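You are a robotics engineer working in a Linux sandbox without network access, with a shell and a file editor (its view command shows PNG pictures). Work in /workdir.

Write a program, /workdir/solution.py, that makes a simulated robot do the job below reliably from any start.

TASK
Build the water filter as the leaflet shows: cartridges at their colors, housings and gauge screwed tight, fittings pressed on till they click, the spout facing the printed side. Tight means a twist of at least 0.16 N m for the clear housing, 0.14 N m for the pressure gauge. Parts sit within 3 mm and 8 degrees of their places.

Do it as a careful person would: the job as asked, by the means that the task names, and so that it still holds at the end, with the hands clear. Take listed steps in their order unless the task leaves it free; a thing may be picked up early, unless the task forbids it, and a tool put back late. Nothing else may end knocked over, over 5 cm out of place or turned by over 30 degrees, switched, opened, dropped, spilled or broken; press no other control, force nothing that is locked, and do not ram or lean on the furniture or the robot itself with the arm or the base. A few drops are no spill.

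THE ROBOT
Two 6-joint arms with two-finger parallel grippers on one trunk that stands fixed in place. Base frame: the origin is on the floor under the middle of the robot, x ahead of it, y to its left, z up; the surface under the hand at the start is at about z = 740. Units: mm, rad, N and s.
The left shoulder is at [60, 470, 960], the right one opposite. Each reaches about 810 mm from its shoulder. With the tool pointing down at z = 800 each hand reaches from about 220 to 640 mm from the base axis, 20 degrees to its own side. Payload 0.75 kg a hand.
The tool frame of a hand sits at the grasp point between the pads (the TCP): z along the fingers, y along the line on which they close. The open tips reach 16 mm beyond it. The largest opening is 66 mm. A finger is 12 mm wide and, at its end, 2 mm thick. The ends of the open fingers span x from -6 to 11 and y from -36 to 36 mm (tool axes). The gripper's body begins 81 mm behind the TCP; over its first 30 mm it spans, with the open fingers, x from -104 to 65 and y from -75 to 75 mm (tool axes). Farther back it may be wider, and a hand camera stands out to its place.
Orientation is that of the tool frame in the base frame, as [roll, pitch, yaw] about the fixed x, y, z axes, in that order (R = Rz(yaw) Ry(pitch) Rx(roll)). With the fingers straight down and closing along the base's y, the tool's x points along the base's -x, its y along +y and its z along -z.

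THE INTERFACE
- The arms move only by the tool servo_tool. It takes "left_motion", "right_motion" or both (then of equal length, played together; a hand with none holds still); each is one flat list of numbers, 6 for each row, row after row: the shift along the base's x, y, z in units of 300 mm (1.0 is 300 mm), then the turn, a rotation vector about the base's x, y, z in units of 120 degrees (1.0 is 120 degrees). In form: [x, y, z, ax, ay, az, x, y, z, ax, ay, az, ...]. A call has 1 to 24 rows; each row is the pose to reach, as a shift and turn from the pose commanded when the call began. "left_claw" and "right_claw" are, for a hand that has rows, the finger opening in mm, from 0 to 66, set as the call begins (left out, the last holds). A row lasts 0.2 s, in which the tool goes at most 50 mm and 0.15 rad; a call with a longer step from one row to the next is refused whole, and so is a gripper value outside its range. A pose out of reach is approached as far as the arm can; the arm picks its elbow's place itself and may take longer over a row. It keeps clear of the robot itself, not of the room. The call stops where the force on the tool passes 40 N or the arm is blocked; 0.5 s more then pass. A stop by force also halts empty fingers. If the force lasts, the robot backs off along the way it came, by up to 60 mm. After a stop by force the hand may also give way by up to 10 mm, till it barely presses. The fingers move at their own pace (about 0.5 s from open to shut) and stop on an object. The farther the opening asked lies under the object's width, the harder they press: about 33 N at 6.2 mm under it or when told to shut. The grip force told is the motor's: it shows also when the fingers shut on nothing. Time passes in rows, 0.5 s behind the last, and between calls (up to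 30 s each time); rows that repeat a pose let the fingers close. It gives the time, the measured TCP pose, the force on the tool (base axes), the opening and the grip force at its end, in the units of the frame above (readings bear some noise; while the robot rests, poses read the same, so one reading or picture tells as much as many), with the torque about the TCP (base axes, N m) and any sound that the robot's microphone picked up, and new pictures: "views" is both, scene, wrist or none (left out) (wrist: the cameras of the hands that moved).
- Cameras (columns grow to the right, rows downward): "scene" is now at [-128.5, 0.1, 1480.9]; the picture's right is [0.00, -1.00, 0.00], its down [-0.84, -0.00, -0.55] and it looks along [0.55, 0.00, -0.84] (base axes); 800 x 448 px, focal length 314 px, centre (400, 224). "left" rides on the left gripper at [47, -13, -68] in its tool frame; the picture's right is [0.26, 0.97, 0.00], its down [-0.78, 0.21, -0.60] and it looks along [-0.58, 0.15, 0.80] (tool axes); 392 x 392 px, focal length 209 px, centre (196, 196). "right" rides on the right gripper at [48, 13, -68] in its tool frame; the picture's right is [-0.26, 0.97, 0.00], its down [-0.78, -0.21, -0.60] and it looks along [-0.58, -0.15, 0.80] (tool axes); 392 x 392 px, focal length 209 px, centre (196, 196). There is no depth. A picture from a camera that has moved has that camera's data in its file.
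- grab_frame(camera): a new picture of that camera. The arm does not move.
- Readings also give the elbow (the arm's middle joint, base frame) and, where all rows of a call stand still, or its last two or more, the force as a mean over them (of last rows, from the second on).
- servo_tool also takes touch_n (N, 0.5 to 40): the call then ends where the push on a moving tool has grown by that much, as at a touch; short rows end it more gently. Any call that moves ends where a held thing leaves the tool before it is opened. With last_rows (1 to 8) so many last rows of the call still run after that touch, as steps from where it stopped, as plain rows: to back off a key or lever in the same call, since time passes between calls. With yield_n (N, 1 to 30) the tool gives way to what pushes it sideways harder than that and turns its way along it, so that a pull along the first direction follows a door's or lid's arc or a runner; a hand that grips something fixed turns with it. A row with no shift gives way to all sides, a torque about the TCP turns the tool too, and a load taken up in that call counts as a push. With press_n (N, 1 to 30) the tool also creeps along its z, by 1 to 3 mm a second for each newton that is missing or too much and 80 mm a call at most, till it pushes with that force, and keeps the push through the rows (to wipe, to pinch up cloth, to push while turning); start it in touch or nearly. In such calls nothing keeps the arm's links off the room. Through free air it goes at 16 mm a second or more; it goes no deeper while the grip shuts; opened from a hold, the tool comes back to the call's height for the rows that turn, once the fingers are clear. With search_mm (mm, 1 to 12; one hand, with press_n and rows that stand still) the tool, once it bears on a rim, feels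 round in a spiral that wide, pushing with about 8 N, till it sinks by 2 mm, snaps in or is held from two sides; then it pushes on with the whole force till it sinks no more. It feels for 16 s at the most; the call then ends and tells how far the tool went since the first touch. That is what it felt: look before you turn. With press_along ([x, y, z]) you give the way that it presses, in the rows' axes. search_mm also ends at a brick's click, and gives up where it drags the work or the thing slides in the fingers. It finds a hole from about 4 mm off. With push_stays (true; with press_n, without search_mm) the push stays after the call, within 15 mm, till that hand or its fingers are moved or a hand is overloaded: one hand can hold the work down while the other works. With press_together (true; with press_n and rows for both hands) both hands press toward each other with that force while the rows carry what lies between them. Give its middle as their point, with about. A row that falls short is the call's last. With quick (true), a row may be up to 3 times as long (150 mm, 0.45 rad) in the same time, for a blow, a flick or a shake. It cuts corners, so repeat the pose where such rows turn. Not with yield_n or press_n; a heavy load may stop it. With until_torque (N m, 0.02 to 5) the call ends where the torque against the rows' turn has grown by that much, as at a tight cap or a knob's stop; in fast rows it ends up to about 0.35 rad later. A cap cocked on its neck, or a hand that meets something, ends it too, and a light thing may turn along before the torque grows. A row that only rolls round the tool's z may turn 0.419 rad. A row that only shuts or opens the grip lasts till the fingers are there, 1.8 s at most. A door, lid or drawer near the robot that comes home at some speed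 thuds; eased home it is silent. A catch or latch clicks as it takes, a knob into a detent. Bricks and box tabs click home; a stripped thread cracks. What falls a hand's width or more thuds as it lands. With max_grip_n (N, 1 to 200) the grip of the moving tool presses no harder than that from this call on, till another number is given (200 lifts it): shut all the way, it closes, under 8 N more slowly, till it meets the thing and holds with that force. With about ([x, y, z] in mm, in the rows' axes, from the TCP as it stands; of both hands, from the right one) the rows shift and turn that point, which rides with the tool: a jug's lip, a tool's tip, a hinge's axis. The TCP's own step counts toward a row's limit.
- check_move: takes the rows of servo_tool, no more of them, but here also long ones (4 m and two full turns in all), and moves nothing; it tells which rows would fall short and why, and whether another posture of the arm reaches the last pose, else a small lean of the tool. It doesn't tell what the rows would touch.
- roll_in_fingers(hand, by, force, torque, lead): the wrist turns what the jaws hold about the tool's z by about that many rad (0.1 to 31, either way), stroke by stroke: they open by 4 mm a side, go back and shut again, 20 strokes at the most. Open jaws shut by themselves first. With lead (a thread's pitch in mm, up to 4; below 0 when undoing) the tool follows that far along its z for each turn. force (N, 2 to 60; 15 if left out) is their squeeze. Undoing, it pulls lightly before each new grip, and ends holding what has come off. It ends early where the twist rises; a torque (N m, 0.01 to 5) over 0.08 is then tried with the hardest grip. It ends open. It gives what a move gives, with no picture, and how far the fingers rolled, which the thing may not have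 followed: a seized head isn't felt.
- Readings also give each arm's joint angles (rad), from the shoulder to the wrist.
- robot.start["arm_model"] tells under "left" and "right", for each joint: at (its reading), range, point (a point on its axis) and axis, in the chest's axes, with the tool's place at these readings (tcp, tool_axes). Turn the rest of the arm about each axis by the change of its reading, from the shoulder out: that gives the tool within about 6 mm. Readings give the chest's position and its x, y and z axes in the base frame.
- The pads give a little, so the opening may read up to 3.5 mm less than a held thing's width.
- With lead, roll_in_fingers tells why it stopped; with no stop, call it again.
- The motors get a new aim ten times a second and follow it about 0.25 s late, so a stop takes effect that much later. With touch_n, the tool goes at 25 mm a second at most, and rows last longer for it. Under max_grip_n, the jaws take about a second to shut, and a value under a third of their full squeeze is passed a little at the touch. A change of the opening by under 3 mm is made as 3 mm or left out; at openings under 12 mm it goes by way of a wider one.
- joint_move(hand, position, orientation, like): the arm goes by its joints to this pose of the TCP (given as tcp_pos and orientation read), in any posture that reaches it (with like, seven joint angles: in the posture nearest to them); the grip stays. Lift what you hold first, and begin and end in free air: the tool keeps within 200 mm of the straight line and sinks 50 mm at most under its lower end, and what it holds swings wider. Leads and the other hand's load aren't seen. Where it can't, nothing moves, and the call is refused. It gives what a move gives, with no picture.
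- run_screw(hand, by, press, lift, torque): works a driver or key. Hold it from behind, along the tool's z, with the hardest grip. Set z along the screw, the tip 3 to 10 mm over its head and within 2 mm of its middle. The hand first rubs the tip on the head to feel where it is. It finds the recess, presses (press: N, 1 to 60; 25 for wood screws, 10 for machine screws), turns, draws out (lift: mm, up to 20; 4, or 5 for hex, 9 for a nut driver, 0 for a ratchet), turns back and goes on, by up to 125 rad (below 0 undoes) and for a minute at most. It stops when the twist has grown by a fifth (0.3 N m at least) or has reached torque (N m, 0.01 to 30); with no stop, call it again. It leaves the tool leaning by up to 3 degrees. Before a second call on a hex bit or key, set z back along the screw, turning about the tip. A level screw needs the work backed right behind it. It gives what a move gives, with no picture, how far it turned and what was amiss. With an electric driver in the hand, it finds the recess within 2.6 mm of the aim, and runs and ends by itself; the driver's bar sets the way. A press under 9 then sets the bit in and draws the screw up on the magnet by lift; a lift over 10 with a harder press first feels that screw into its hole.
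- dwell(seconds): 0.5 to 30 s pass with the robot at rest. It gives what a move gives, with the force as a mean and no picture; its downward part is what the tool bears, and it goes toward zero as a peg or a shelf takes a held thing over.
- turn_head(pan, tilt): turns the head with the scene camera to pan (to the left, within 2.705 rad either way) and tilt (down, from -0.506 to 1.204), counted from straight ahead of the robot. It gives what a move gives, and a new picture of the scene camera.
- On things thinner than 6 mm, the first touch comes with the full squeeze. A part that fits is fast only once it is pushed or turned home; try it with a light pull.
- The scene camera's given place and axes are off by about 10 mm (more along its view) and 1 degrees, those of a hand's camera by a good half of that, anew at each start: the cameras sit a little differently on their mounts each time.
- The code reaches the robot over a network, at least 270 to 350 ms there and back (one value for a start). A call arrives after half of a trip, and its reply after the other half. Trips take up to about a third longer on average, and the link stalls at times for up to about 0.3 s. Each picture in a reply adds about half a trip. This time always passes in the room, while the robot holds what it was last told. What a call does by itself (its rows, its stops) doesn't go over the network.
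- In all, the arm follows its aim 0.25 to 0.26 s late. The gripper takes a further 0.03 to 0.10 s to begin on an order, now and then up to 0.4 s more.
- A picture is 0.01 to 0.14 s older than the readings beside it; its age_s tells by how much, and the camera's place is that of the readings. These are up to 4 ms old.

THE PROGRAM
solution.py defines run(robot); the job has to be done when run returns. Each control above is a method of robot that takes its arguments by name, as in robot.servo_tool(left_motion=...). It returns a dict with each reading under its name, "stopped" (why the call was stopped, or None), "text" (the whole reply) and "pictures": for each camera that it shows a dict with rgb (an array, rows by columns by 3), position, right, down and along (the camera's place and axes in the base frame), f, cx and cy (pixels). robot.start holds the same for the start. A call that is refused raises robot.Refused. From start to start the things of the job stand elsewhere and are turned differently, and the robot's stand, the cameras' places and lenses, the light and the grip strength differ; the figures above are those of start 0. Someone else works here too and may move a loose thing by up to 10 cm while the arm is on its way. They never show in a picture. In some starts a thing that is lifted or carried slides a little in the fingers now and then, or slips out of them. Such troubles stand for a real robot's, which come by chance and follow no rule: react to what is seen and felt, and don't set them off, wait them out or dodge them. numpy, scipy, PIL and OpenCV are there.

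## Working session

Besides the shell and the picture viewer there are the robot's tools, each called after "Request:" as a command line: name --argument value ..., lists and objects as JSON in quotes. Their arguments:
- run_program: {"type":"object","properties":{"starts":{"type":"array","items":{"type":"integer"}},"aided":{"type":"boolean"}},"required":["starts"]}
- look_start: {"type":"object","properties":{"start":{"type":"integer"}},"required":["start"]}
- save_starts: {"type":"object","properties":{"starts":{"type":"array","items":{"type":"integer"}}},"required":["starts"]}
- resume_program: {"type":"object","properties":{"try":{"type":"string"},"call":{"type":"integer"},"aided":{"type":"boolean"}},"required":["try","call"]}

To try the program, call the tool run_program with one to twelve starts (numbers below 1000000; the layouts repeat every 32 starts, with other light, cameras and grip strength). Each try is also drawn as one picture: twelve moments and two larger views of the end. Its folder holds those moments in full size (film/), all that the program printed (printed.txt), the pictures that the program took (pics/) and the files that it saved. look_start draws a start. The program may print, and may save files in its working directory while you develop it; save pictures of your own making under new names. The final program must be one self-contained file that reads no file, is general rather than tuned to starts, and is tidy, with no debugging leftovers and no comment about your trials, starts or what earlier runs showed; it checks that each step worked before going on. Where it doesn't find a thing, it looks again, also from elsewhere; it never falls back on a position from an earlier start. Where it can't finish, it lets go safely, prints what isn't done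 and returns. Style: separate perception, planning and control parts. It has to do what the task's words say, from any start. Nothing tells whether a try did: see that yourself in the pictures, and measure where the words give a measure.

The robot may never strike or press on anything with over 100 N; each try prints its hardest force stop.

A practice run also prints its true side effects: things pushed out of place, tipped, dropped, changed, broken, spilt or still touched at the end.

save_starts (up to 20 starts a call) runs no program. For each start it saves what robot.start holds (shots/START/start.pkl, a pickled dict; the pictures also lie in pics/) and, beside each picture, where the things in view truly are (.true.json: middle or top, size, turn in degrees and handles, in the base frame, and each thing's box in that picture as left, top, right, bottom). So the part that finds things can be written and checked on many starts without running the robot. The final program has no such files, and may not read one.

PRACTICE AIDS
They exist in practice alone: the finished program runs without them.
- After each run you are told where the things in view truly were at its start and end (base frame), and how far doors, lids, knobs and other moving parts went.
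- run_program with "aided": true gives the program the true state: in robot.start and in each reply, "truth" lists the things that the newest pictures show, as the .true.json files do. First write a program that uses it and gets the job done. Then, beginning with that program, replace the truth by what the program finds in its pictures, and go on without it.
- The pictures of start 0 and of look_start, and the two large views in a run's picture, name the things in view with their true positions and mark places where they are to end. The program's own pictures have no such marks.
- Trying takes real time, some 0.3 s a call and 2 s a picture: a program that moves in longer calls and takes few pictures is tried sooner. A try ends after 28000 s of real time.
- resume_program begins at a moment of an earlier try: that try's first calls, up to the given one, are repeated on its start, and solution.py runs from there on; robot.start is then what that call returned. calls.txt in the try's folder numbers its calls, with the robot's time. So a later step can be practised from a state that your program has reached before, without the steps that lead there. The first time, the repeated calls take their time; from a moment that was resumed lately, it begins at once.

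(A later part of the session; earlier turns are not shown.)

```bash
cd /workdir; for s in 27 4; do echo == $s; awk '/STEP rubber seal of stage 1/{f=1} /STEP white/{f=0} f' runs/035_start$s/t.txt | grep -v "    base p" | cut -c1-190 | head -75; done
```

```text
== 27
STEP rubber seal of stage 1    [526 p67 1115s]
    refine p69 rubber seal r2 ok share 0.80 n68 [568.5 524.4] rest 0 est-true [-0.8  0.8  0.5] tilt 0/0
    refine p69 black cartridge r25 ok share 0.89 n81 [728.4 477.7] rest 0 est-true [2.1 1.1 0. ] tilt 0/0
  pick rubber seal left cost 0.0 grasp 7 w 30 lean 0>0 to [460.4 214.6] rest None [531 p69 1126s]
    refine p70 rubber seal r5 ok share 0.76 n70 [568.9 524.5] rest 0 est-true [-0.5  0.9  0.5] tilt 0/0
    glide left -0.8 [ 0.  -0.8  0.8  0.   0.3  0. ] F 0.3 [538 p70 1133s]
    gripped w 28.8 err [ 0.2 -1.1  0.9 -0.1 -0.1  0. ] q [ 6. 48. 73. -1. 58.  7.] [539 p70 1137s]
    held p71 rubber seal share 0.94 n81 [ 0.8  0.4 -1.2 -0.  -3.  -0.4] est-true [ 1.2  0.1 -2.1] tilt 0/3
    enter left 0.4 [-0.4  2.   3.6  0.3  0.2  0.1] F 0.0 q [-32.  37.  81.  -1.  65.  -5.] [562 p71 1171s]
    held p72 rubber seal share 0.81 n65 [-0.3  0.1  0.2 -0.   0.1 -0. ] est-true [ 0.4 -0.1 -2.2] tilt 3/0
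STEP rubber seal of stage 1 part   [566 p72 1180s]
    measure p73 rubber seal FAIL share 0.17 n13 [-0.2 -0.   0.3 -0.  -0.2  0. ] est-true [  0.2   1.6 -23.2] tilt 23/0
    sits False [567 p73 1181s]
    measure p74 rubber seal FAIL share 0.18 n9 [-0. -0.  0. -0. -0.  0.] est-true [  0.4   1.7 -23.5] tilt 23/0
    sits False [569 p74 1186s]
    caught share 0.95 n81 [  0.3  -0.7  21.6  -2.3 -21.5  -0.3]
    caught share 0.94 n44 [ 0.4  0.1 16.3  0.9  2.6 -0. ]
!! Mishap: the rubber seal of stage 1 does not sit well [569 p74 1187s]
STEP rubber seal of stage 1    [574 p74 1194s]
    measure p76 rubber seal ok share 0.96 n80 [-0.1  0.2 -0.  -0.6 -1.4 -1. ] est-true [ 0.7  0.2 -2.3] tilt 23/23
    refine p76 rubber seal r3 ok share 0.96 n80 [460.6 214.8] rest None est-true [ 0.7  0.2 -2.3] tilt 23/23
    refine p76 rubber seal r2 ok share 0.77 n40 [373.5 178.1] rest 0 est-true [0.8 0.3 0.5] tilt 0/0
    measure p76 rubber seal ok share 0.97 n78 [ 0.1 -0.   0.  -0.4 -0.6 -0.7] est-true [ 0.7  0.2 -2.2] tilt 23/24
    refine p76 rubber seal r3 ok share 0.97 n78 [460.6 214.8] rest None est-true [ 0.7  0.2 -2.2] tilt 23/24
  pick rubber seal left cost 1.0 grasp 7 w 30 lean 24>0 to [460.2 214.6] rest None [577 p76 1200s]
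    measure p77 rubber seal ok share 0.87 n79 [ 0.6 -0.1  0.5 -0.1 -0.7 -0.4] est-true [ 0.8  0.5 -1.6] tilt 23/24
    refine p77 rubber seal r5 ok share 0.87 n79 [460.7 215.1] rest None est-true [ 0.8  0.5 -1.6] tilt 23/24
    glide left -0.0 [-0.4 -1.4  0.  -0.1  0.1 -0.2] F 0.7 [581 p77 1205s]
    gripped w 29.1 err [ 0.3  0.6  1.  -0.  -0.   0.1] q [-41.  45.  70.  19.  80.  43.] [583 p77 1210s]
    held p78 rubber seal share 0.92 n83 [ 0.1  0.3  0.3  0.1 -4.3 -0.2] est-true [-0.3 -0.3 -1.8] tilt 1/4
    enter left 0.5 [ 0.8 -0.7  3.5 -0.2 -0.3 -0.2] F 5.0 q [-35.  35.  85.   4.  61.  80.] [610 p78 1249s]
    held p79 rubber seal share 0.89 n71 [-0.5 -0.   0.6 -0.1  4.8  0. ] est-true [ 0.4  0.4 -0.5] tilt 3/5
STEP rubber seal of stage 1 part   [614 p79 1259s]
    measure p80 rubber seal ok share 0.96 n75 [ 0.   0.2 -1.1 -0.3 -0.4  0. ] est-true [-0.2 -0.2 -1.6] tilt 0/0
    sits True [615 p80 1261s]
STEP rubber seal of stage 2    [615 p80 1261s]
    refine p82 rubber seal r1 ok share 0.87 n76 [373.7 178. ] rest 0 est-true [0.1 0.4 0.5] tilt 0/0
    refine p82 rubber seal r3 ok share 0.88 n75 [381.8 267.4] rest 0 est-true [-0.8 -0.2  0.5] tilt 0/0
  pick rubber seal left cost 0.0 grasp 7 w 30 lean 0>0 to [456.1 302.6] rest None [621 p82 1274s]
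    refine p83 rubber seal r5 ok share 0.80 n77 [373.3 178. ] rest 0 est-true [-0.3  0.4  0.5] tilt 0/0
    glide left -1.6 [ 0.   0.9  1.6  0.2 -0.1 -0.4] F -0.5 [627 p83 1281s]
    gripped w 28.2 err [-1.3  0.6 -0.5  0.   0.   0.2] q [-42.  35. 100.  -1.  45. -27.] [630 p83 1286s]
    held p84 rubber seal share 0.82 n41 [ 1.9  0.2 -0.7  0.  -0.  -0.7] est-true [ 0.6  0.3 -1.4] tilt 0/0
    enter left -0.2 [-0.2 -0.8  4.2 -0.2 -0.2  0.1] F -0.5 q [-23.  28.  98.  -1.  55.   4.] [646 p84 1312s]
    held p85 rubber seal share 0.75 n54 [ 0.1  0.1 -0.   0.  -0.  -0.2] est-true [ 0.3 -0.3 -1.7] tilt 0/0
STEP rubber seal of stage 2 part   [650 p85 1323s]
    measure p86 rubber seal FAIL share 0.15 n11 [ 0.  -0.  -0.1  0.   0.1 -0. ] est-true [  0.   -0.3 -22.6] tilt 18/0
    sits False [651 p86 1325s]
    measure p87 rubber seal FAIL share 0.09 n4 [ 0.1 -0.1  0.1  0.1  0.1 -0. ] est-true [  0.1  -0.3 -22.4] tilt 18/0
    sits False [653 p87 1330s]
    caught share 0.91 n59 [ 1.   1.5 22.6 16.7  1.4  0.2]
    caught share 0.97 n38 [-0.1  0.2 21.8 -7.7 18.4  0.9]
!! Mishap: the rubber seal of stage 2 does not sit well [653 p87 1332s]
STEP rubber seal of stage 2    [658 p87 1338s]
    measure p89 rubber seal ok share 0.92 n73 [-0.4  0.1 -0.7 -2.  -1.1 -1. ] est-true [-0.9  0.2 -1.5] tilt 18/20
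    refine p89 rubber seal r3 ok share 0.92 n73 [455.9 301.5] rest None est-true [-0.9  0.2 -1.5] tilt 18/20
    measure p89 rubber seal ok share 0.93 n74 [ 0.1 -0.  -0.1 -0.8 -1.  -1.6] est-true [-1.   0.2 -1.5] tilt 18/19
    refine p89 rubber seal r3 ok share 0.93 n74 [456.  301.6] rest None est-true [-1.   0.2 -1.5] tilt 18/19
  pick rubber seal left cost 1.0 grasp 7 w 30 lean 19>0 to [456.  302.5] rest None [661 p89 1344s]
    measure p90 rubber seal ok share 0.89 n79 [-0.1 -0.6  0.5 -0.7  0.9 -0.3] est-true [-0.6  0.3 -1. ] tilt 18/21
    refine p90 rubber seal r5 ok share 0.89 n79 [456.4 301.7] rest None est-true [-0.6  0.3 -1. ] tilt 18/21
    glide left -0.7 [ 0.3 -0.7  0.7  0.1 -0.2 -0. ] F 0.1 [667 p90 1350s]
    gripped w 28.7 err [-0.2 -0.6  1.4 -0.2 -0.2  0.1] q [ -16.   20.  116.  -26.   30. -117.] [668 p90 1355s]
    held p91 rubber seal share 0.99 n72 [ 0.1  0.3 -0.3 -0.  -3.6 -0.3] est-true [ 0.6  0.7 -1.4] tilt 3/4
    enter left 0.3 [-0.8  0.2  3.7 -0.   0.1  0. ] F 2.7 q [-22.  30.  94.  -2.  59. -24.] [694 p91 1392s]
    held p92 rubber seal share 0.74 n56 [0.  0.1 0.1 0.  0.1 0. ] est-true [-0.2  0.1 -1.2] tilt 1/0
STEP rubber seal of stage 2 part   [698 p92 1403s]
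    measure p93 rubber seal ok share 0.96 n72 [-0.5 -0.3 -1.2  0.4 -0.1  0. ] est-true [ 0.4  0.2 -1.7] tilt 0/0
    sits True [699 p93 1404s]
STEP rubber seal of stage 3    [699 p93 1404s]
    refine p95 rubber seal r1 ok share 0.86 n75 [381.2 267.4] rest 0 est-true [-0.7 -0.5  0.5] tilt 0/0
  pick rubber seal left cost 0.0 grasp 7 w 30 lean 0>0 to [451.8 390.5] rest None [704 p95 1415s]
    refine p96 rubber seal r5 ok share 0.85 n82 [381.5 267.4] rest 0 est-true [-0.4 -0.5  0.5] tilt 0/0
    glide left 0.1 [ 0.6  0.2 -0.1  0.1 -0.   0. ] F -0.3 [712 p96 1422s]
    gripped w 28.3 err [-1.4  1.  -0.1  0.2  0.3  0.1] q [-32.  29. 112.  -1.  38. -31.] [713 p96 1426s]
== 4
STEP rubber seal of stage 1    [471 p70 1034s]
    refine p72 rubber seal r2 ok share 0.90 n78 [310.8 222.9] rest 0 est-true [-0.3 -0.2  0.5] tilt 0/0
  pick rubber seal left cost 0.0 grasp 7 w 30 lean 0>0 to [568.6 283.4] rest None [476 p72 1045s]
    refine p73 rubber seal r5 ok share 0.90 n78 [310.6 222.9] rest 0 est-true [-0.6 -0.2  0.5] tilt 0/0
    glide left -0.9 [ 0.1 -0.3  0.9  0.1 -0.   0.1] F -0.4 [482 p73 1050s]
    gripped w 28.3 err [ 0.4 -0.7  1.2 -0.1 -0.2  0.1] q [-45.  27. 118.   2.  36.   2.] [483 p73 1055s]
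    held p74 rubber seal share 0.97 n67 [ 1.8  0.5 -2.  -0.1 -3.   0.5] est-true [ 1.   0.4 -1.9] tilt 0/3
    enter left 0.2 [ 1.2 -0.5  3.8 -0.4 -0.3  0. ] F 0.9 q [-21.  51.  54.   1.  79.  -7.] [497 p74 1078s]
    held p75 rubber seal share 0.84 n51 [ 0.   0.1  0.6 -0.  -0.2 -0. ] est-true [ 0.3  0.2 -2.1] tilt 3/0
STEP rubber seal of stage 1 part   [501 p75 1088s]
    measure p76 rubber seal FAIL share 0.14 n9 [ 0.1 -0.2 -0.9  0.1  0.1  0. ] est-true [  1.3   0.  -24.4] tilt 24/0
    sits False [502 p76 1090s]
    measure p77 rubber seal FAIL share 0.16 n7 [-0.1  0.   0.4 -0.1 -0.  -0. ] est-true [  1.5   0.2 -23.1] tilt 24/0
    sits False [504 p77 1094s]
    caught share 0.99 n74 [ 0.9 -1.1 22.8 -2.7 -1.4 -0. ]
    caught share 1.00 n40 [-2.  -2.9 15.5 -9.4 -1.7  0.2]
!! Mishap: the rubber seal of stage 1 does not sit well [504 p77 1096s]
STEP rubber seal of stage 1    [509 p77 1104s]
    measure p79 rubber seal ok share 0.74 n53 [ 2.   2.   2.8  1.4  0.9 -0.5] est-true [ 1.7  0.2 -5.5] tilt 24/8
    refine p79 rubber seal r3 ok share 0.74 n53 [568.4 283.7] rest None est-true [ 1.7  0.2 -5.5] tilt 24/8
    measure p79 rubber seal ok share 0.94 n64 [ 0.5 -0.4  2.   1.9  0.2 -0.3] est-true [ 1.2 -0.1 -3.4] tilt 24/6
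    refine p79 rubber seal r3 ok share 0.94 n64 [568.  283.2] rest None est-true [ 1.2 -0.1 -3.4] tilt 24/6
  pick rubber seal left cost 0.7 grasp 7 w 30 lean 6>0 to [568.6 283.3] rest None [512 p79 1110s]
    measure p80 rubber seal ok share 0.88 n69 [-0.3 -1.7  1.6 -0.7  1.3 -0.4] est-true [-0.   0.7 -1.7] tilt 24/7
    refine p80 rubber seal r5 ok share 0.88 n69 [566.8 284.2] rest None est-true [-0.   0.7 -1.7] tilt 24/7
    glide left -2.0 [ 2.8 -0.9  2.  -0.3 -0.9  0. ] F 1.3 [518 p80 1116s]
    gripped w 29.4 err [ 0.4  0.1 -0.4 -0.1 -0.2  0. ] q [-21.  55.  47.   3.  85. -52.] [521 p80 1122s]
    held p81 rubber seal share 0.81 n71 [  1.7  -0.1   2.3  -0.  -25.4  -0.8] est-true [-1.1 -0.1 -1. ] tilt 28/25
    enter left 0.2 [-0.4 -0.1  3.8  0.1 -0.4  0.1] F 0.3 q [-30.  56.  49.  26.  85.  68.] [538 p81 1149s]
    held p82 rubber seal share 0.81 n64 [-0.1 -0.   0.3 -0.   0.  -0.1] est-true [-0.6  0.6 -1.1] tilt 12/0
STEP rubber seal of stage 1 part   [542 p82 1158s]
    measure p83 rubber seal ok share 0.98 n63 [-0.1 -0.2 -1.1  0.3 -0.2  0. ] est-true [ 0.2  0.4 -1.6] tilt 0/0
    sits True [543 p83 1160s]
STEP rubber seal of stage 2    [543 p83 1160s]
    refine p85 rubber seal r2 ok share 0.85 n67 [654.7 523.9] rest 0 est-true [-0.2  1.5  0.5] tilt 0/0
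  pick rubber seal left cost 0.2 grasp 8 w 30 lean 10>10 to [529.  204.8] rest None [548 p85 1169s]
    refine p86 rubber seal r5 ok share 0.83 n73 [654.8 523.6] rest 0 est-true [-0.1  1.2  0.5] tilt 0/0
    glide left -0.8 [-0.4  0.9  0.8  0.2  0.   0.1] F 0.3 [553 p86 1174s]
    gripped w 28.2 err [-1.4 -1.6  0.   0.1 -0.1 -0.1] q [ 5. 60. 51.  0. 60.  7.] [556 p86 1179s]
    held p87 rubber seal share 1.00 n79 [ 0.7  0.7 -1.4  0.3 -3.3 -0.6] est-true [ 2.1 -0.8 -2.1] tilt 1/4
    enter left 0.2 [-0.3 -0.4  3.8 -0.3 -0.3  0.1] F 1.1 q [-30.  43.  69.   2.  62.  -2.] [579 p87 1212s]
    held p88 rubber seal share 0.81 n63 [ 0.1  0.1 -0.   0.  -0.1 -0. ] est-true [ 1.6 -0.1 -2.5] tilt 1/0
STEP rubber seal of stage 2 part   [583 p88 1222s]
    measure p89 rubber seal FAIL share 0.06 n4 [-0.1  0.1  0.7 -0.1 -0.1  0. ] est-true [  1.2  -0.4 -22.8] tilt 21/0
    sits False [584 p89 1224s]
    measure p90 rubber seal FAIL share 0.28 n12 [-0.1 -0.1  0.8  0.2 -0.1  0. ] est-true [  1.   -0.2 -22.7] tilt 21/0
    sits False [586 p90 1228s]
    caught share 0.92 n72 [-0.4 -0.2 22.6  4.9  0.3 -0. ]
    caught share 0.97 n39 [-3.2 -1.7 14.4  0.5 -1.9 -0. ]
!! Mishap: the rubber seal of stage 2 does not sit well [586 p90 1229s]
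STEP rubber seal of stage 2    [591 p90 1236s]
    measure p92 rubber seal ok share 0.86 n65 [ 2.   1.4  4.5 -0.3  1.3  0.4] est-true [ 1.3  1.  -4.6] tilt 21/1
    refine p92 rubber seal r3 ok share 0.86 n65 [529.2 206.1] rest None est-true [ 1.3  1.  -4.6] tilt 21/1
    measure p92 rubber seal ok share 0.87 n69 [ 0.3 -0.4  1.8  0.3  1.1 -0.2] est-true [ 0.8  0.8 -2.8] tilt 21/1
    refine p92 rubber seal r3 ok share 0.87 n69 [528.7 206. ] rest None est-true [ 0.8  0.8 -2.8] tilt 21/1
  pick rubber seal left cost 0.5 grasp 8 w 30 lean 11>10 to [529.  204.8] rest None [594 p92 1243s]
    measure p93 rubber seal ok share 0.88 n66 [ 0.4  0.9  1.6  3.7  0.4 -0.1] est-true [ 1.1  0.2 -1.2] tilt 21/4
    refine p93 rubber seal r5 ok share 0.88 n66 [529.3 205.3] rest None est-true [ 1.1  0.2 -1.2] tilt 21/4
    glide left 0.6 [-1.3  0.4 -0.6 -0.2  0.2 -0.1] F 0.3 [602 p93 1250s]
    gripped w 29.1 err [-0.7  1.1 -2.1  0.1  0.  -0.4] q [-31.  38.  80.   4.  48.  -4.] [606 p93 1257s]
    held p94 rubber seal share 0.96 n86 [  1.5   0.3   1.4   0.3 -17.1  -0.5] est-true [ 0.6 -0.8 -0.8] tilt 17/17
    enter left 0.3 [ 0.   0.7  3.7 -0.1 -0.1  0. ] F 1.3 q [-33.  52.  52.   7.  81.  54.] [615 p94 1274s]
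    held p95 rubber seal share 0.81 n62 [ 0.   0.1 -0.  -0.   0.1 -0.1] est-true [ 0.1 -0.2 -1.4] tilt 1/0
STEP rubber seal of stage 2 part   [619 p95 1284s]
    measure p96 rubber seal ok share 0.98 n64 [ 0.2 -0.1 -1.4 -0.3  0.2  0. ] est-true [ 0.9 -0.6 -1.9] tilt 0/0
    sits True [620 p96 1285s]
STEP rubber seal of stage 3    [620 p96 1285s]
    refine p98 rubber seal r2 ok share 0.87 n74 [433.7 374.5] rest 0 est-true [-1.1  0.3  0.5] tilt 0/0
  pick rubber seal left cost 0.3 grasp 6 w 30 lean 10>10 to [489.6 126. ] rest None [625 p98 1296s]
    refine p99 rubber seal r5 ok share 0.85 n75 [433.9 374.7] rest 0 est-true [-0.9  0.6  0.5] tilt 0/0
    glide left -0.6 [ 0.4 -0.3  0.6 -0.  -0.2  0. ] F 1.4 [630 p99 1301s]
    gripped w 29.0 err [0.2 0.1 1.3 0.1 0.2 0. ] q [-15.  35. 101.   2.  54.   2.] [631 p99 1306s]
    held p100 rubber seal share 0.85 n63 [ 0.2  0.2 -0.7  0.   0.   0.1] est-true [ 0.3 -0.4 -0.5] tilt 0/0
    enter left 0.8 [-1.3  0.5  3.2  0.  -0.2 -0.1] F 4.6 q [-35.  52.  54.  -9.  77. -79.] [646 p100 1332s]
    held p101 rubber seal share 0.77 n56 [-0.1  0.1 -0.1 -0.  -0.   0. ] est-true [ 0.4  0.2 -0.8] tilt 0/0
```

```bash
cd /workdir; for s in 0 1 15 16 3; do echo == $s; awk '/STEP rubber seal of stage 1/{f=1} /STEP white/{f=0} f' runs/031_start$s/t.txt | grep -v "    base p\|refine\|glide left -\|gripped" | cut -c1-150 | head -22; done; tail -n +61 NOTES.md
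```

```text
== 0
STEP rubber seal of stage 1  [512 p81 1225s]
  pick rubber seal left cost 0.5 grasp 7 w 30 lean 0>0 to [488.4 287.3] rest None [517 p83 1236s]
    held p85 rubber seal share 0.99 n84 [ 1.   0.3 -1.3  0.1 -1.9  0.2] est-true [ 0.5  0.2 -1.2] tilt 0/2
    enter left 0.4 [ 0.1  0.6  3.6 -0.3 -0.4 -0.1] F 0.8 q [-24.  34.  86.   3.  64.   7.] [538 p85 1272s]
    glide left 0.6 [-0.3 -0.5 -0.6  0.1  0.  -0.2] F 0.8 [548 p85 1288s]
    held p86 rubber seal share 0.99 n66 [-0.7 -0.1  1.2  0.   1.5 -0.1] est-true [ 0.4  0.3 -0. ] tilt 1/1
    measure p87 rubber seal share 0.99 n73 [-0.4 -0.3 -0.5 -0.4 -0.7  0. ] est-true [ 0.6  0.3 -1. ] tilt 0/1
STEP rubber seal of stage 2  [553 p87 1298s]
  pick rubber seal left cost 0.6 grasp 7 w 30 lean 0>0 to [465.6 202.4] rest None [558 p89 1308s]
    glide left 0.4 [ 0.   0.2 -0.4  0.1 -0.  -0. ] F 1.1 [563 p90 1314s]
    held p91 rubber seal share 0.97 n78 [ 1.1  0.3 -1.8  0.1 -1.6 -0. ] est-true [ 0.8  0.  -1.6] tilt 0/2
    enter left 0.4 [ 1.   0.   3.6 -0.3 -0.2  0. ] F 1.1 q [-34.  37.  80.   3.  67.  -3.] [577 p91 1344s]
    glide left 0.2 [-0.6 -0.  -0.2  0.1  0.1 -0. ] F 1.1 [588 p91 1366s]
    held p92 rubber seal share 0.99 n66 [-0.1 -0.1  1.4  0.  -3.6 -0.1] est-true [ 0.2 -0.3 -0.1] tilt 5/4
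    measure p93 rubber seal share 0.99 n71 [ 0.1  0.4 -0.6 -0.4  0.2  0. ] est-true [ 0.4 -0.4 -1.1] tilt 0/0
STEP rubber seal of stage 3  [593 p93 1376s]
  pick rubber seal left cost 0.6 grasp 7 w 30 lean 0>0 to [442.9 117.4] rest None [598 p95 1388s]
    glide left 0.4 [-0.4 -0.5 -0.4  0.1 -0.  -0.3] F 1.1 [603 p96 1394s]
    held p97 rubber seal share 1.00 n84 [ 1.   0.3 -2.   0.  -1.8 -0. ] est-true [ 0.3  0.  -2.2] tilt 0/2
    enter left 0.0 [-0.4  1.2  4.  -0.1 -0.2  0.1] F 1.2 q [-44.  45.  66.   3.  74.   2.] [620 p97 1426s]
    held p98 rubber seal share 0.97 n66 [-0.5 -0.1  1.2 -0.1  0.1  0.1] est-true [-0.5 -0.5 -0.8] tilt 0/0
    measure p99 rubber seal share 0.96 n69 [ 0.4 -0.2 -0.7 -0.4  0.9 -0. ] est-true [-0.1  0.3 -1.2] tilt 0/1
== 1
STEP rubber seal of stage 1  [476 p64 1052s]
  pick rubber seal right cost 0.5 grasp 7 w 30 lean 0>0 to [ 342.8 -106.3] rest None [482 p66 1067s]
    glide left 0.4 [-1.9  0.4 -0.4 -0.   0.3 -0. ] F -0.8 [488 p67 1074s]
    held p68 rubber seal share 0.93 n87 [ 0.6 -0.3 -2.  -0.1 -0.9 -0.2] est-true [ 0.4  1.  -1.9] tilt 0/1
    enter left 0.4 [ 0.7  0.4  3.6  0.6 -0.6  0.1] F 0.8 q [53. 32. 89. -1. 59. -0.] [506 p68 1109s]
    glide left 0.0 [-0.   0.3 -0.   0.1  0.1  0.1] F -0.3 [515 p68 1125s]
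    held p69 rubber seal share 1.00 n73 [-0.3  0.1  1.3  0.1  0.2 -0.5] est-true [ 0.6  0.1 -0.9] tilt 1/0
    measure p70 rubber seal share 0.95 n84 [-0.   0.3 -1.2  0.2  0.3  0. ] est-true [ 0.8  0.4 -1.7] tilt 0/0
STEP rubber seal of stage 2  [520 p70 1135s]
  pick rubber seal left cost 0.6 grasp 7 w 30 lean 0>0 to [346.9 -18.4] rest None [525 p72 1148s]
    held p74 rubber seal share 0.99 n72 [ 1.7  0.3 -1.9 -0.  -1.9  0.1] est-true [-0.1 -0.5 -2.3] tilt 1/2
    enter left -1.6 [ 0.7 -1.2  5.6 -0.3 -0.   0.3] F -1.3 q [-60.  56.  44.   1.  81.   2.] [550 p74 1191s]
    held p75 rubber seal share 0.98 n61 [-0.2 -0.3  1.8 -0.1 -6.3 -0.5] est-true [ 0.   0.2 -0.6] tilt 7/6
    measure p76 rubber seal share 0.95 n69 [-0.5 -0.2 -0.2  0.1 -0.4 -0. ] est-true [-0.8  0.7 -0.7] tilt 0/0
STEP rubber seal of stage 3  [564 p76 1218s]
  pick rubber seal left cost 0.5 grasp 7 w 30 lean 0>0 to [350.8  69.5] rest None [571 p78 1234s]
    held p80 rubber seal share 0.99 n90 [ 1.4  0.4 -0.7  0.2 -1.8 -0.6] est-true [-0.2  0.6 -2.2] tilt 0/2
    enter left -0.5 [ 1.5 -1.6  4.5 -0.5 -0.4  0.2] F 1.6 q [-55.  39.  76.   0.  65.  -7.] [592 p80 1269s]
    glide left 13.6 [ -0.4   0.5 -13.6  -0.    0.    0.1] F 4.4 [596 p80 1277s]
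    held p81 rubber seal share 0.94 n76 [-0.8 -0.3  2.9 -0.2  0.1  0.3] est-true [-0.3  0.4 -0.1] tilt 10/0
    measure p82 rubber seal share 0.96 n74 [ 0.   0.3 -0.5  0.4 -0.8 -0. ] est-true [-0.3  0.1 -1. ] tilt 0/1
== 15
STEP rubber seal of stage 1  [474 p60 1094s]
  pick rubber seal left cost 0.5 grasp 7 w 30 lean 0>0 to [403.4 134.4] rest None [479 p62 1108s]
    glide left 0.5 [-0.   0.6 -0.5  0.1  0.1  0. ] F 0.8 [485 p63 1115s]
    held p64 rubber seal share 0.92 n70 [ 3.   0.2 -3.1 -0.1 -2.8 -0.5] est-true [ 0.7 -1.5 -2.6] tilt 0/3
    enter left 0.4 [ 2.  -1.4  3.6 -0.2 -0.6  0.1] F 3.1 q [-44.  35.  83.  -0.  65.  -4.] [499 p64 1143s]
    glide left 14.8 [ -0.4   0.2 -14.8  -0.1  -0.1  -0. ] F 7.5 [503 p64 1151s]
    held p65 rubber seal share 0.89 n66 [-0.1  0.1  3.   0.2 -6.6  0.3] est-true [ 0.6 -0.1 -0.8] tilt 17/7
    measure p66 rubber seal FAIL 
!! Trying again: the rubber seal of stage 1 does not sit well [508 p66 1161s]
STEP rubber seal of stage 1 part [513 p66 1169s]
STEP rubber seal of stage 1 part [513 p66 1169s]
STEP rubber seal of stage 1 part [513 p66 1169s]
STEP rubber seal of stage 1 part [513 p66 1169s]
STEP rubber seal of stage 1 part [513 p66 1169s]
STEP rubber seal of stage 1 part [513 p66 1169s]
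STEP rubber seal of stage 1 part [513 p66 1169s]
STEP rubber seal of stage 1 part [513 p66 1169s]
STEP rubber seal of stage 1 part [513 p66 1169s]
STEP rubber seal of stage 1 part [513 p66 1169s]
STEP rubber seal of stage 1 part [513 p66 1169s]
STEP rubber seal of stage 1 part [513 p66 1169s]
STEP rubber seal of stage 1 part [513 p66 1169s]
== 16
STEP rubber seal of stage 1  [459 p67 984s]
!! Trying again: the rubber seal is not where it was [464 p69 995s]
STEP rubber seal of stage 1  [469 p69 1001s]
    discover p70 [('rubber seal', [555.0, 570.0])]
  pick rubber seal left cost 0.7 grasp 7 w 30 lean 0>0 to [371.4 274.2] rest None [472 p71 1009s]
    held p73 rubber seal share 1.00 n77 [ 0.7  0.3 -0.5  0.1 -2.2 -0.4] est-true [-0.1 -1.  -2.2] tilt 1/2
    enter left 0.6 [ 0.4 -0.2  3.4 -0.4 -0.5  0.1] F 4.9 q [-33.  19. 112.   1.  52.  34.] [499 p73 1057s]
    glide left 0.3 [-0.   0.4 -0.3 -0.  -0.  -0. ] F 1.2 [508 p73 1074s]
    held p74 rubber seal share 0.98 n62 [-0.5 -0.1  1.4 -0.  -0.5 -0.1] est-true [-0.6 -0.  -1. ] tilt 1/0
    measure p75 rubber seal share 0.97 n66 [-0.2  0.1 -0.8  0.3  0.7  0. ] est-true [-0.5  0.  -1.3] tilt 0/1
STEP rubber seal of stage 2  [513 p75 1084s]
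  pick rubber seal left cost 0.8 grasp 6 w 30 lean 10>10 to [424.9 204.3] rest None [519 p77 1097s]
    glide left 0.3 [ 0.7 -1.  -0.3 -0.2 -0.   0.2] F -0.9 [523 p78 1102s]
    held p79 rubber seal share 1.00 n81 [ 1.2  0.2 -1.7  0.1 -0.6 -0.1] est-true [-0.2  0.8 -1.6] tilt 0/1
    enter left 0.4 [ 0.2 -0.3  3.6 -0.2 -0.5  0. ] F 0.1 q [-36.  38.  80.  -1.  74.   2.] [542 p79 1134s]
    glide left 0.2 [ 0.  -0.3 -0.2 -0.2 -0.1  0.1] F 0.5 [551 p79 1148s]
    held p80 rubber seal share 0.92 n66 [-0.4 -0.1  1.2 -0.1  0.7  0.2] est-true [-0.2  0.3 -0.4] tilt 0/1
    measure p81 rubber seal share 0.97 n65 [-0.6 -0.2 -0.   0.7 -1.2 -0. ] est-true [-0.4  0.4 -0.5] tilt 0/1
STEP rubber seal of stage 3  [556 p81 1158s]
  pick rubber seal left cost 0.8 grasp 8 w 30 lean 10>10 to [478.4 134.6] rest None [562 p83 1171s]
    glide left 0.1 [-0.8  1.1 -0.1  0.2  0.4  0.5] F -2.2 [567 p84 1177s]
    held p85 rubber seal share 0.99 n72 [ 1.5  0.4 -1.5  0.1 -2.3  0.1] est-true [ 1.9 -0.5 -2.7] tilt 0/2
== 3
```

```bash
cd /workdir; cat sq.py; python3 sq.py 4 2 035_27:71o 035_27:72o 035_27:73 035_27:76o 035_27:85o 035_27:86 035_27:89o 035_27:90o
```

```text
# show pictures: sq.py cols zoom run:n[o]...
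from dv import *
z=float(sys.argv[2]); ims=[]
for a in sys.argv[3:]:
    r,n=a.split(':'); r=r.replace('_','_start')
    W,v,o=pic(r,int(n.rstrip('o')))
    im=draw(v,[(t.kind.look(t.rest if t.mount is None else 0),t.pose,W.pieces([t])+v.screens) for t in W.parts+[W.base] if t.pose is not None and n[-1]=='o'],z,rot=v.size[0]<500,txt=a)
    if ims and im.shape!=ims[0].shape: im=cv2.resize(im,ims[0].shape[1::-1])
    ims.append(im)
sheet(ims,int(sys.argv[1]))
```

View /workdir/v/a.png

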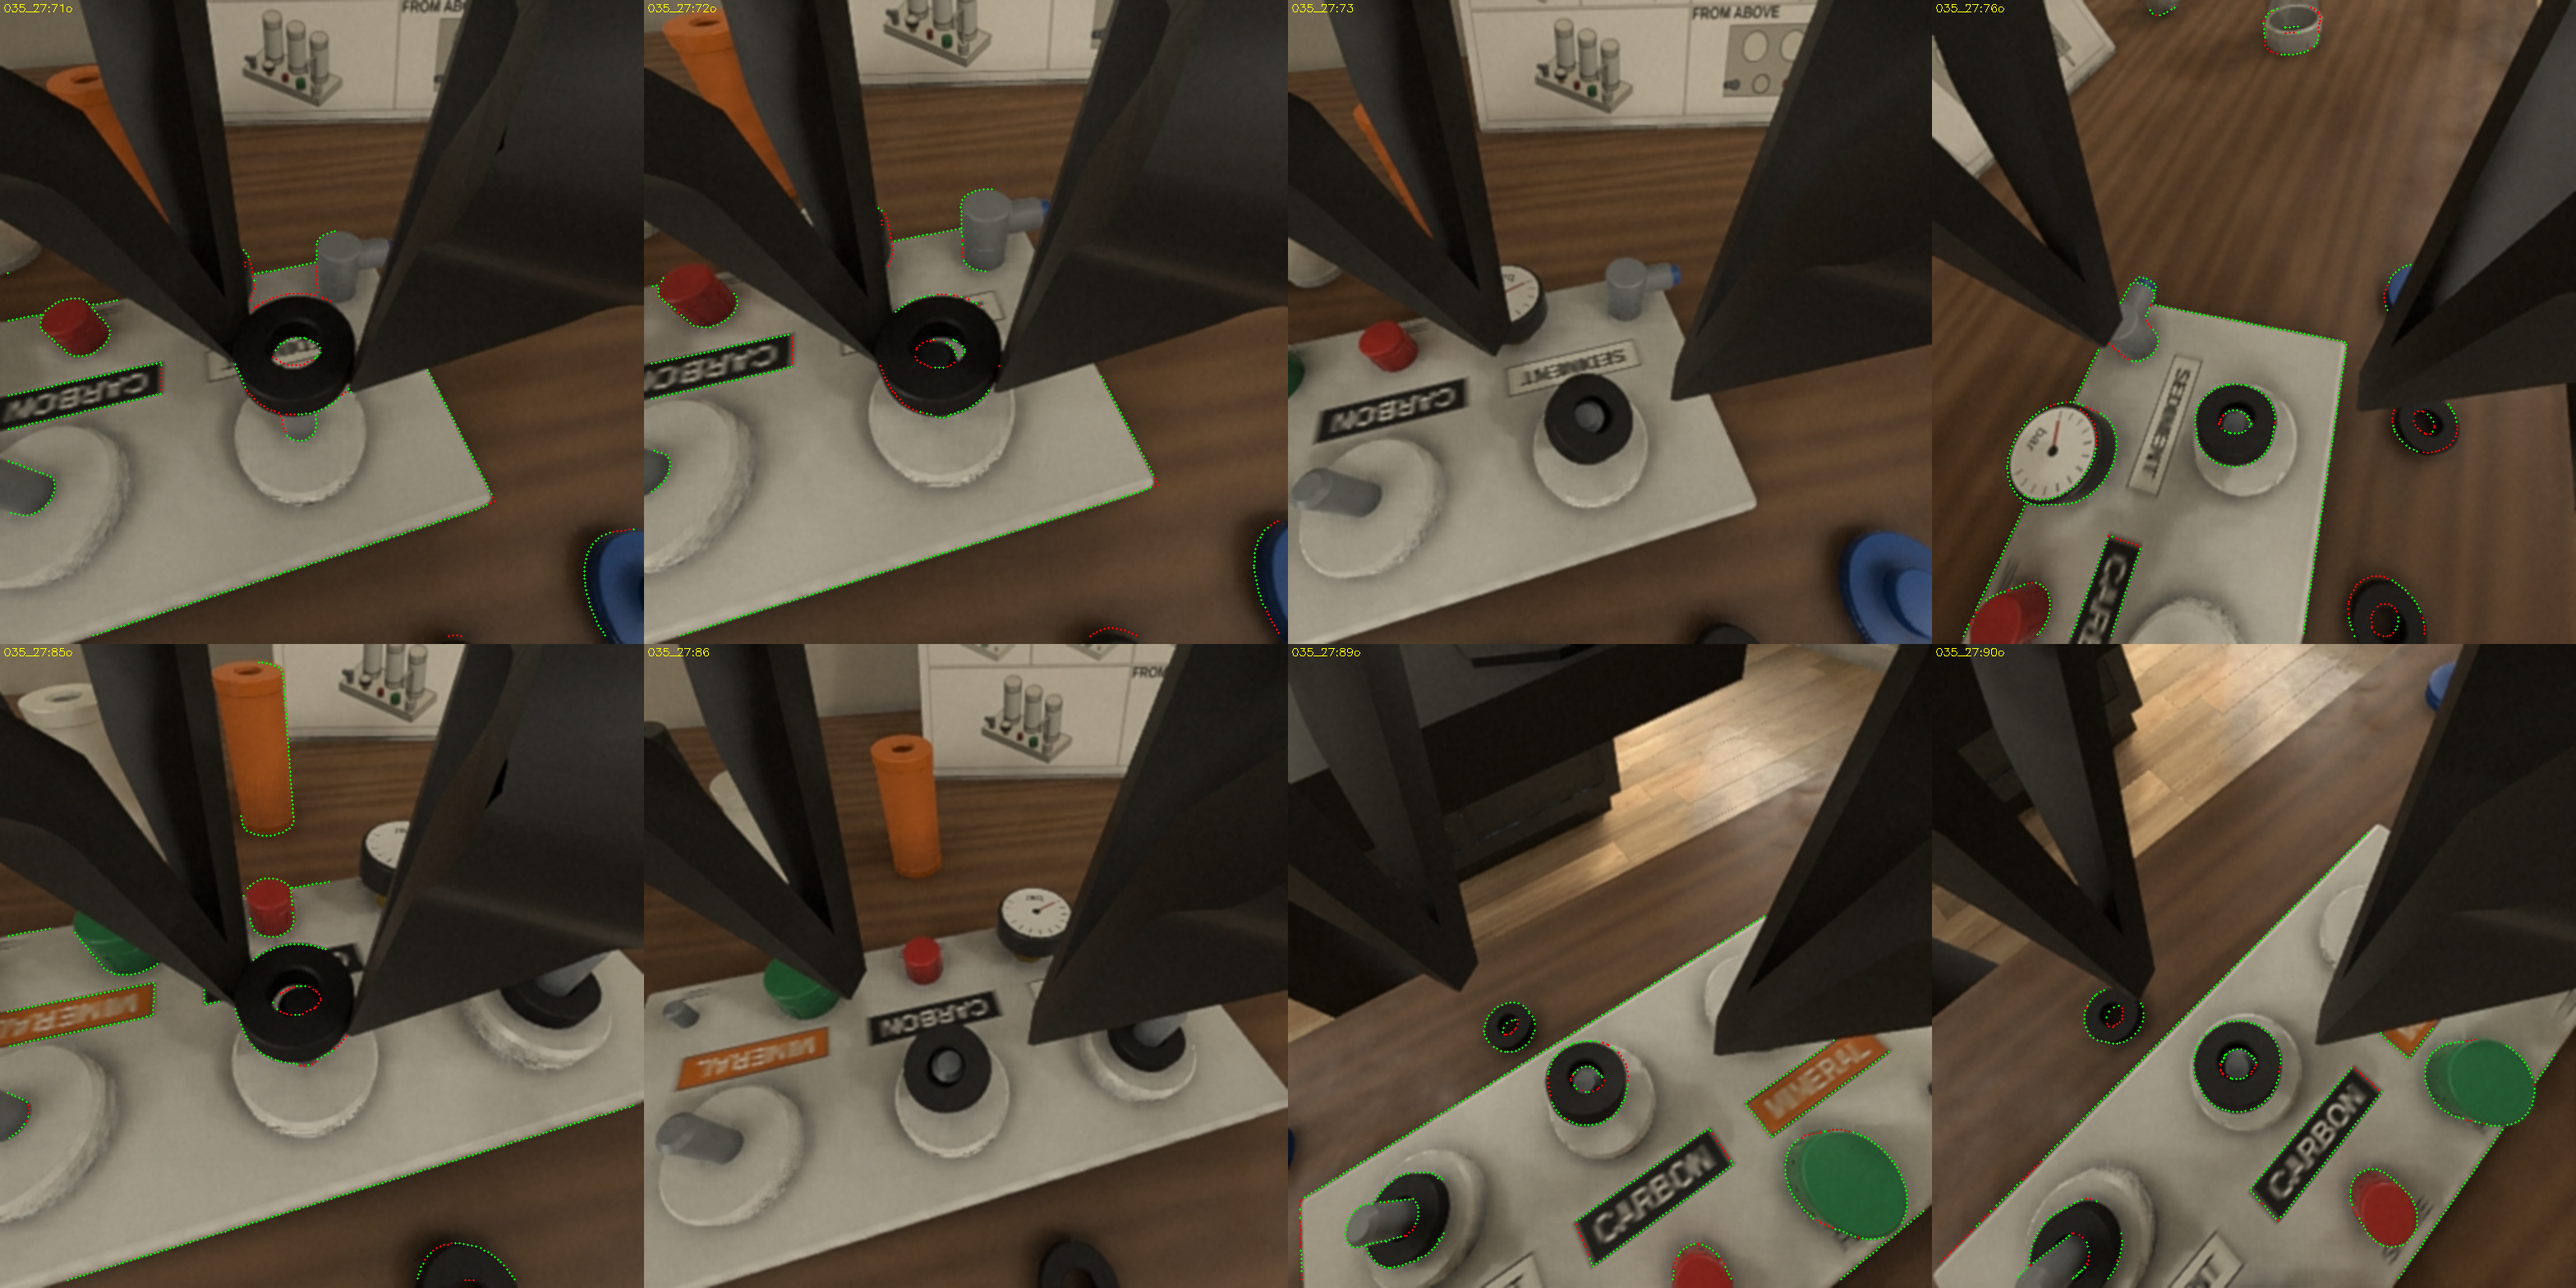

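```bash
cd /workdir; for s in 23; do echo == $s; awk '/STEP inlet elbow/{f=1} /STEP red/{f=0} /STEP pressure/{f=1} f' runs/035_start$s/t.txt | grep -v "    base p" | cut -c1-190 | head -90; done; tail -5 runs/035_start23/t.txt
```

```text
== 23
STEP inlet elbow    [214 p38 682s]
    discover p39 [('inlet elbow', None)]
    discover p40 [('inlet elbow', None)]
    discover p41 [('inlet elbow', None)]
    discover p42 [('inlet elbow', [301.0, -2.0])]
    refine p43 inlet elbow r25 FAIL share 0.01 n1 [301.4  -1.7] rest 0 notruth
    refine p43 inlet elbow r60 FAIL share 0.01 n1 [301.4  -1.7] rest 0 notruth
!! Mishap: the inlet elbow is not where it was [228 p43 719s]
STEP inlet elbow    [234 p43 725s]
    discover p44 [('inlet elbow', None)]
    discover p45 [('inlet elbow', None)]
    discover p46 [('inlet elbow', None)]
    discover p47 [('inlet elbow', [303.0, 44.0])]
    refine p48 inlet elbow r25 FAIL share 0.13 n11 [302.5  44.3] rest 0 notruth
    refine p48 inlet elbow r60 FAIL share 0.13 n11 [302.5  44.3] rest 0 notruth
!! Mishap: the inlet elbow is not where it was [249 p48 762s]
STEP inlet elbow    [255 p48 770s]
    discover p49 [('inlet elbow', None)]
    refine p50 blue cap r25 ok share 1.00 n37 [488.2 389.6] rest 0 est-true [-1.4  0.6  0.5] tilt 0/0
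    discover p50 [('inlet elbow', None)]
    discover p51 [('inlet elbow', None)]
    discover p52 [('inlet elbow', None)]
    refine p53 blue cap r5 ok share 1.00 n43 [353.3 330.2] rest 0 est-true [-2.3 -0.9  0.5] tilt 0/0
    refine p53 blue cap r2 ok share 1.00 n45 [487.4 388.7] rest 0 est-true [-2.2 -0.3  0.5] tilt 0/0
    discover p53 [('inlet elbow', [303.0, 292.0])]
    refine p53 inlet elbow r25 FAIL share 0.20 n9 [303.4 292.5] rest 0 notruth
    discover p54 [('inlet elbow', [654.0, -468.0])]
    refine p55 inlet elbow r25 ok share 0.95 n39 [ 654.9 -469.3] rest 2 est-true [-1.6 -7.4  1.6] tilt 91/90
    refine p55 clear housing r2 ok share 0.77 n78 [ 574.2 -483.9] rest 1 notruth
    refine p56 clear housing r2 ok share 0.80 n146 [ 574.  -483.7] rest 1 notruth
    refine p56 clear housing r2 ok share 0.77 n114 [ 585.  -378.4] rest 1 est-true [0.4 0.5 0.8] tilt 90/90
  pick clear housing right cost 8.8 grasp 32 w 56.5 lean 33>60 to [ 445. -330.] rest 0 [277 p56 828s]
    refine p57 clear housing r5 ok share 0.94 n259 [ 574.4 -483.3] rest 1 notruth
    glide left 0.5 [-1.  -0.6 -0.5  0.1  0.  -0. ] F -0.2 [285 p57 836s]
    gripped w 55.1 err [ 0.2 -0.1  0.5  0.1 -0.2 -0.1] q [-12.  33. 108.  59.  28. -64.] [287 p57 838s]
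    held p58 clear housing share 0.86 n284 [-2.1 -0.1  0.4  0.   0.6 -0. ] notruth
    glide left 2.0 [-0.1  0.3 -2.   0.2 -0.2 -0.3] F 4.0 [298 p58 861s]
STEP inlet elbow    [301 p58 864s]
    refine p60 inlet elbow r2 ok share 0.99 n81 [ 654.5 -469. ] rest 2 est-true [-2.  -7.1  1.6] tilt 91/90
  pick inlet elbow right cost 12.6 grasp 175 w 29.7 lean 15>15 to [ 677.5 -613. ] rest 2 [307 p60 886s]
    refine p61 inlet elbow r5 ok share 1.00 n82 [ 654.4 -469.1] rest 2 est-true [-2.  -7.2  1.6] tilt 91/90
    glide left -1.3 [ 0.2  0.6  1.3 -0.2 -0.   0.1] F -0.5 [315 p61 894s]
    gripped w 29.4 err [ 0.7  0.5  1.7 -0.2 -0.2  0. ] q [ -5.  63.  45.  16.  71. -77.] [316 p61 895s]
    held p62 inlet elbow share 0.98 n106 [ 0.3  0.4  0.3 -0.2 -0.1 -0.4] est-true [-6.  -2.8  0.9] tilt 90/90
    glide left 1.6 [-0.9  0.5 -1.6  0.2  1.1  0.4] F 4.1 [335 p62 918s]
STEP inlet elbow    [338 p62 922s]
    refine p64 inlet elbow r5 ok share 1.00 n64 [ 674.  -600.3] rest 2 est-true [-5.6 -3.5  1.6] tilt 91/90
  pick inlet elbow right cost 9.3 grasp 83 w 38.4 lean 30>60 to [ 340. -390.] rest 0 [343 p64 938s]
    refine p65 inlet elbow r5 ok share 0.99 n103 [ 674.1 -599.9] rest 2 est-true [-5.4 -3.1  1.6] tilt 91/90
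    glide left 0.6 [-1.1 -0.7 -0.6  0.1  0.4  0. ] F -1.8 [352 p65 949s]
    gripped w 37.0 err [-0.4  0.8  0.7  0.1 -0.3  0.3] q [  -3.   62.   51.  -31.   56. -103.] [356 p65 953s]
    held p66 inlet elbow FAIL 
    glide left 3.0 [-0.  -0.  -3.  -0.1 -0.4  0.2] F 6.4 [364 p66 968s]
STEP inlet elbow    [367 p66 972s]
    refine p68 inlet elbow r5 ok share 0.93 n54 [ 340.5 -391.2] rest 0 est-true [-6.1 -5.2 -0.1] tilt 0/0
  pick inlet elbow right cost 2.0 grasp 131 w 21.2 lean 0>0 to [ 446.3 -141.8] rest None [373 p68 983s]
    refine p69 inlet elbow r5 ok share 0.90 n82 [ 340.6 -391.4] rest 0 est-true [-6.  -5.4 -0.1] tilt 0/0
    glide left 0.1 [ 1.   0.1 -0.1 -0.2  0.1 -0.2] F 0.9 [379 p69 989s]
    gripped w 19.1 err [-0.2  0.4 -0.3  0.1  0.1  0.4] q [ 15.  16. 135.   0.  31. 158.] [381 p69 991s]
    held p70 inlet elbow share 0.84 n73 [ 0.4  0.  -0.   0.1  0.4  0.2] est-true [ 0.2  8.1 -0.5] tilt 0/1
    enter left 3.8 [ 1.8  1.6  0.2  0.2 -0.4  0. ] F 12.7 q [ 40.  41.  76.   0.  65. -46.] [399 p70 1019s]
    held p71 inlet elbow share 0.90 n96 [-0.2  0.1 -0.   0.2  0.4  0. ] est-true [-0.2  8.4 -0.7] tilt 0/0
    enter left -0.5 [ 0.1  0.3  4.5  0.2 -0.4  0.3] F -0.5 q [ 41.  42.  75.  -0.  66. -45.] [410 p71 1033s]
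    glide left 0.1 [-0.4  0.2 -0.1  0.4 -0.1 -0. ] F -0.3 [413 p71 1036s]
    held p72 inlet elbow share 0.72 n79 [ 0.  -0.1  0.1  0.   0.  -0.1] est-true [ 0.5  8.9 -1. ] tilt 1/0
      heard snap
    press True dz -1.2 F 16.8 ft [8.4, 7.4, 22.2] [419 p72 1048s]
STEP inlet elbow part   [422 p72 1052s]
    measure p73 inlet elbow ok share 0.73 n61 [-0.1  0.1 -0.4 -0.2  0.6 -0.7] est-true [ 0.3  8.  -0.6] tilt 0/1
    sits True [423 p73 1053s]
STEP pressure gauge    [533 p85 1222s]
    refine p87 pressure gauge r2 ok share 0.87 n113 [ 441.6 -238.2] rest 0 est-true [0.5 1.7 0.2] tilt 0/0
  pick pressure gauge right cost 0.8 grasp 16 w 40.09653789473088 lean 10>10 to [445.6 -79.4] rest None [539 p87 1234s]
    refine p88 pressure gauge r5 ok share 0.83 n119 [ 441.7 -238.1] rest 0 est-true [0.6 1.8 0.2] tilt 0/0
    glide left -1.1 [ 0.3  0.9  1.1 -0.  -0.1  0.1] F -0.0 [544 p88 1240s]
    gripped w 38.0 err [ 0.1 -1.1 -0.2  0.   0.   0. ] q [32. 41. 85. -2. 66. -8.] [547 p88 1243s]
      STOP stopped in row 6 (right hand): the held thing left the tool; the commanded pose is now the
!! Mishap: stopped in row 6 (right hand): the held thing left the tool; the commanded pose is now the measured one [549 p88 1246s]
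STEP pressure gauge    [554 p88 1252s]
    discover p89 [('pressure gauge', [405.0, -189.0])]
    refine p90 pressure gauge r25 FAIL share 0.40 n45 [ 404.8 -189.4] rest 3 est-true [-36.3  48.5   0.2] tilt 0/180
    refine p90 pressure gauge r60 FAIL share 0.40 n45 [ 404.8 -189.4] rest 3 est-true [-36.3  48.5   0.2] tilt 0/180
!! Mishap: the pressure gauge is not where it was [558 p90 1268s]
STEP pressure gauge    [563 p90 1276s]
    discover p91 [('pressure gauge', None)]
    discover p92 [('pressure gauge', None)]
    discover p93 [('pressure gauge', None)]
    discover p94 [('pressure gauge', None)]
    discover p95 [('pressure gauge', None)]
    discover p96 [('pressure gauge', None)]
    discover p133 [('pressure gauge', [407.0, -190.0])]
    refine p134 pressure gauge r25 FAIL share 0.50 n40 [ 406.8 -190. ] rest 3 est-true [-34.3  47.9   0.2] tilt 0/180
    refine p134 pressure gauge r60 FAIL share 0.50 n40 [ 406.8 -190. ] rest 3 est-true [-34.3  47.9   0.2] tilt 0/180
!! Mishap: the pressure gauge is not where it was [712 p134 1801s]
!! Not done, or not surely: pressure gauge, rubber seal of stage 1, rubber seal of stage 2, rubber seal of stage 3, white cartridge of stage 1, black cartridge of stage 2, orange cartridge of stage 3, blue cap of stage 1, blue cap of stage 2, blue cap of stage 3, clear housing of stage 1, clear housing of stage 2, clear housing of stage 3, spout [717 p134 1807s]
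```

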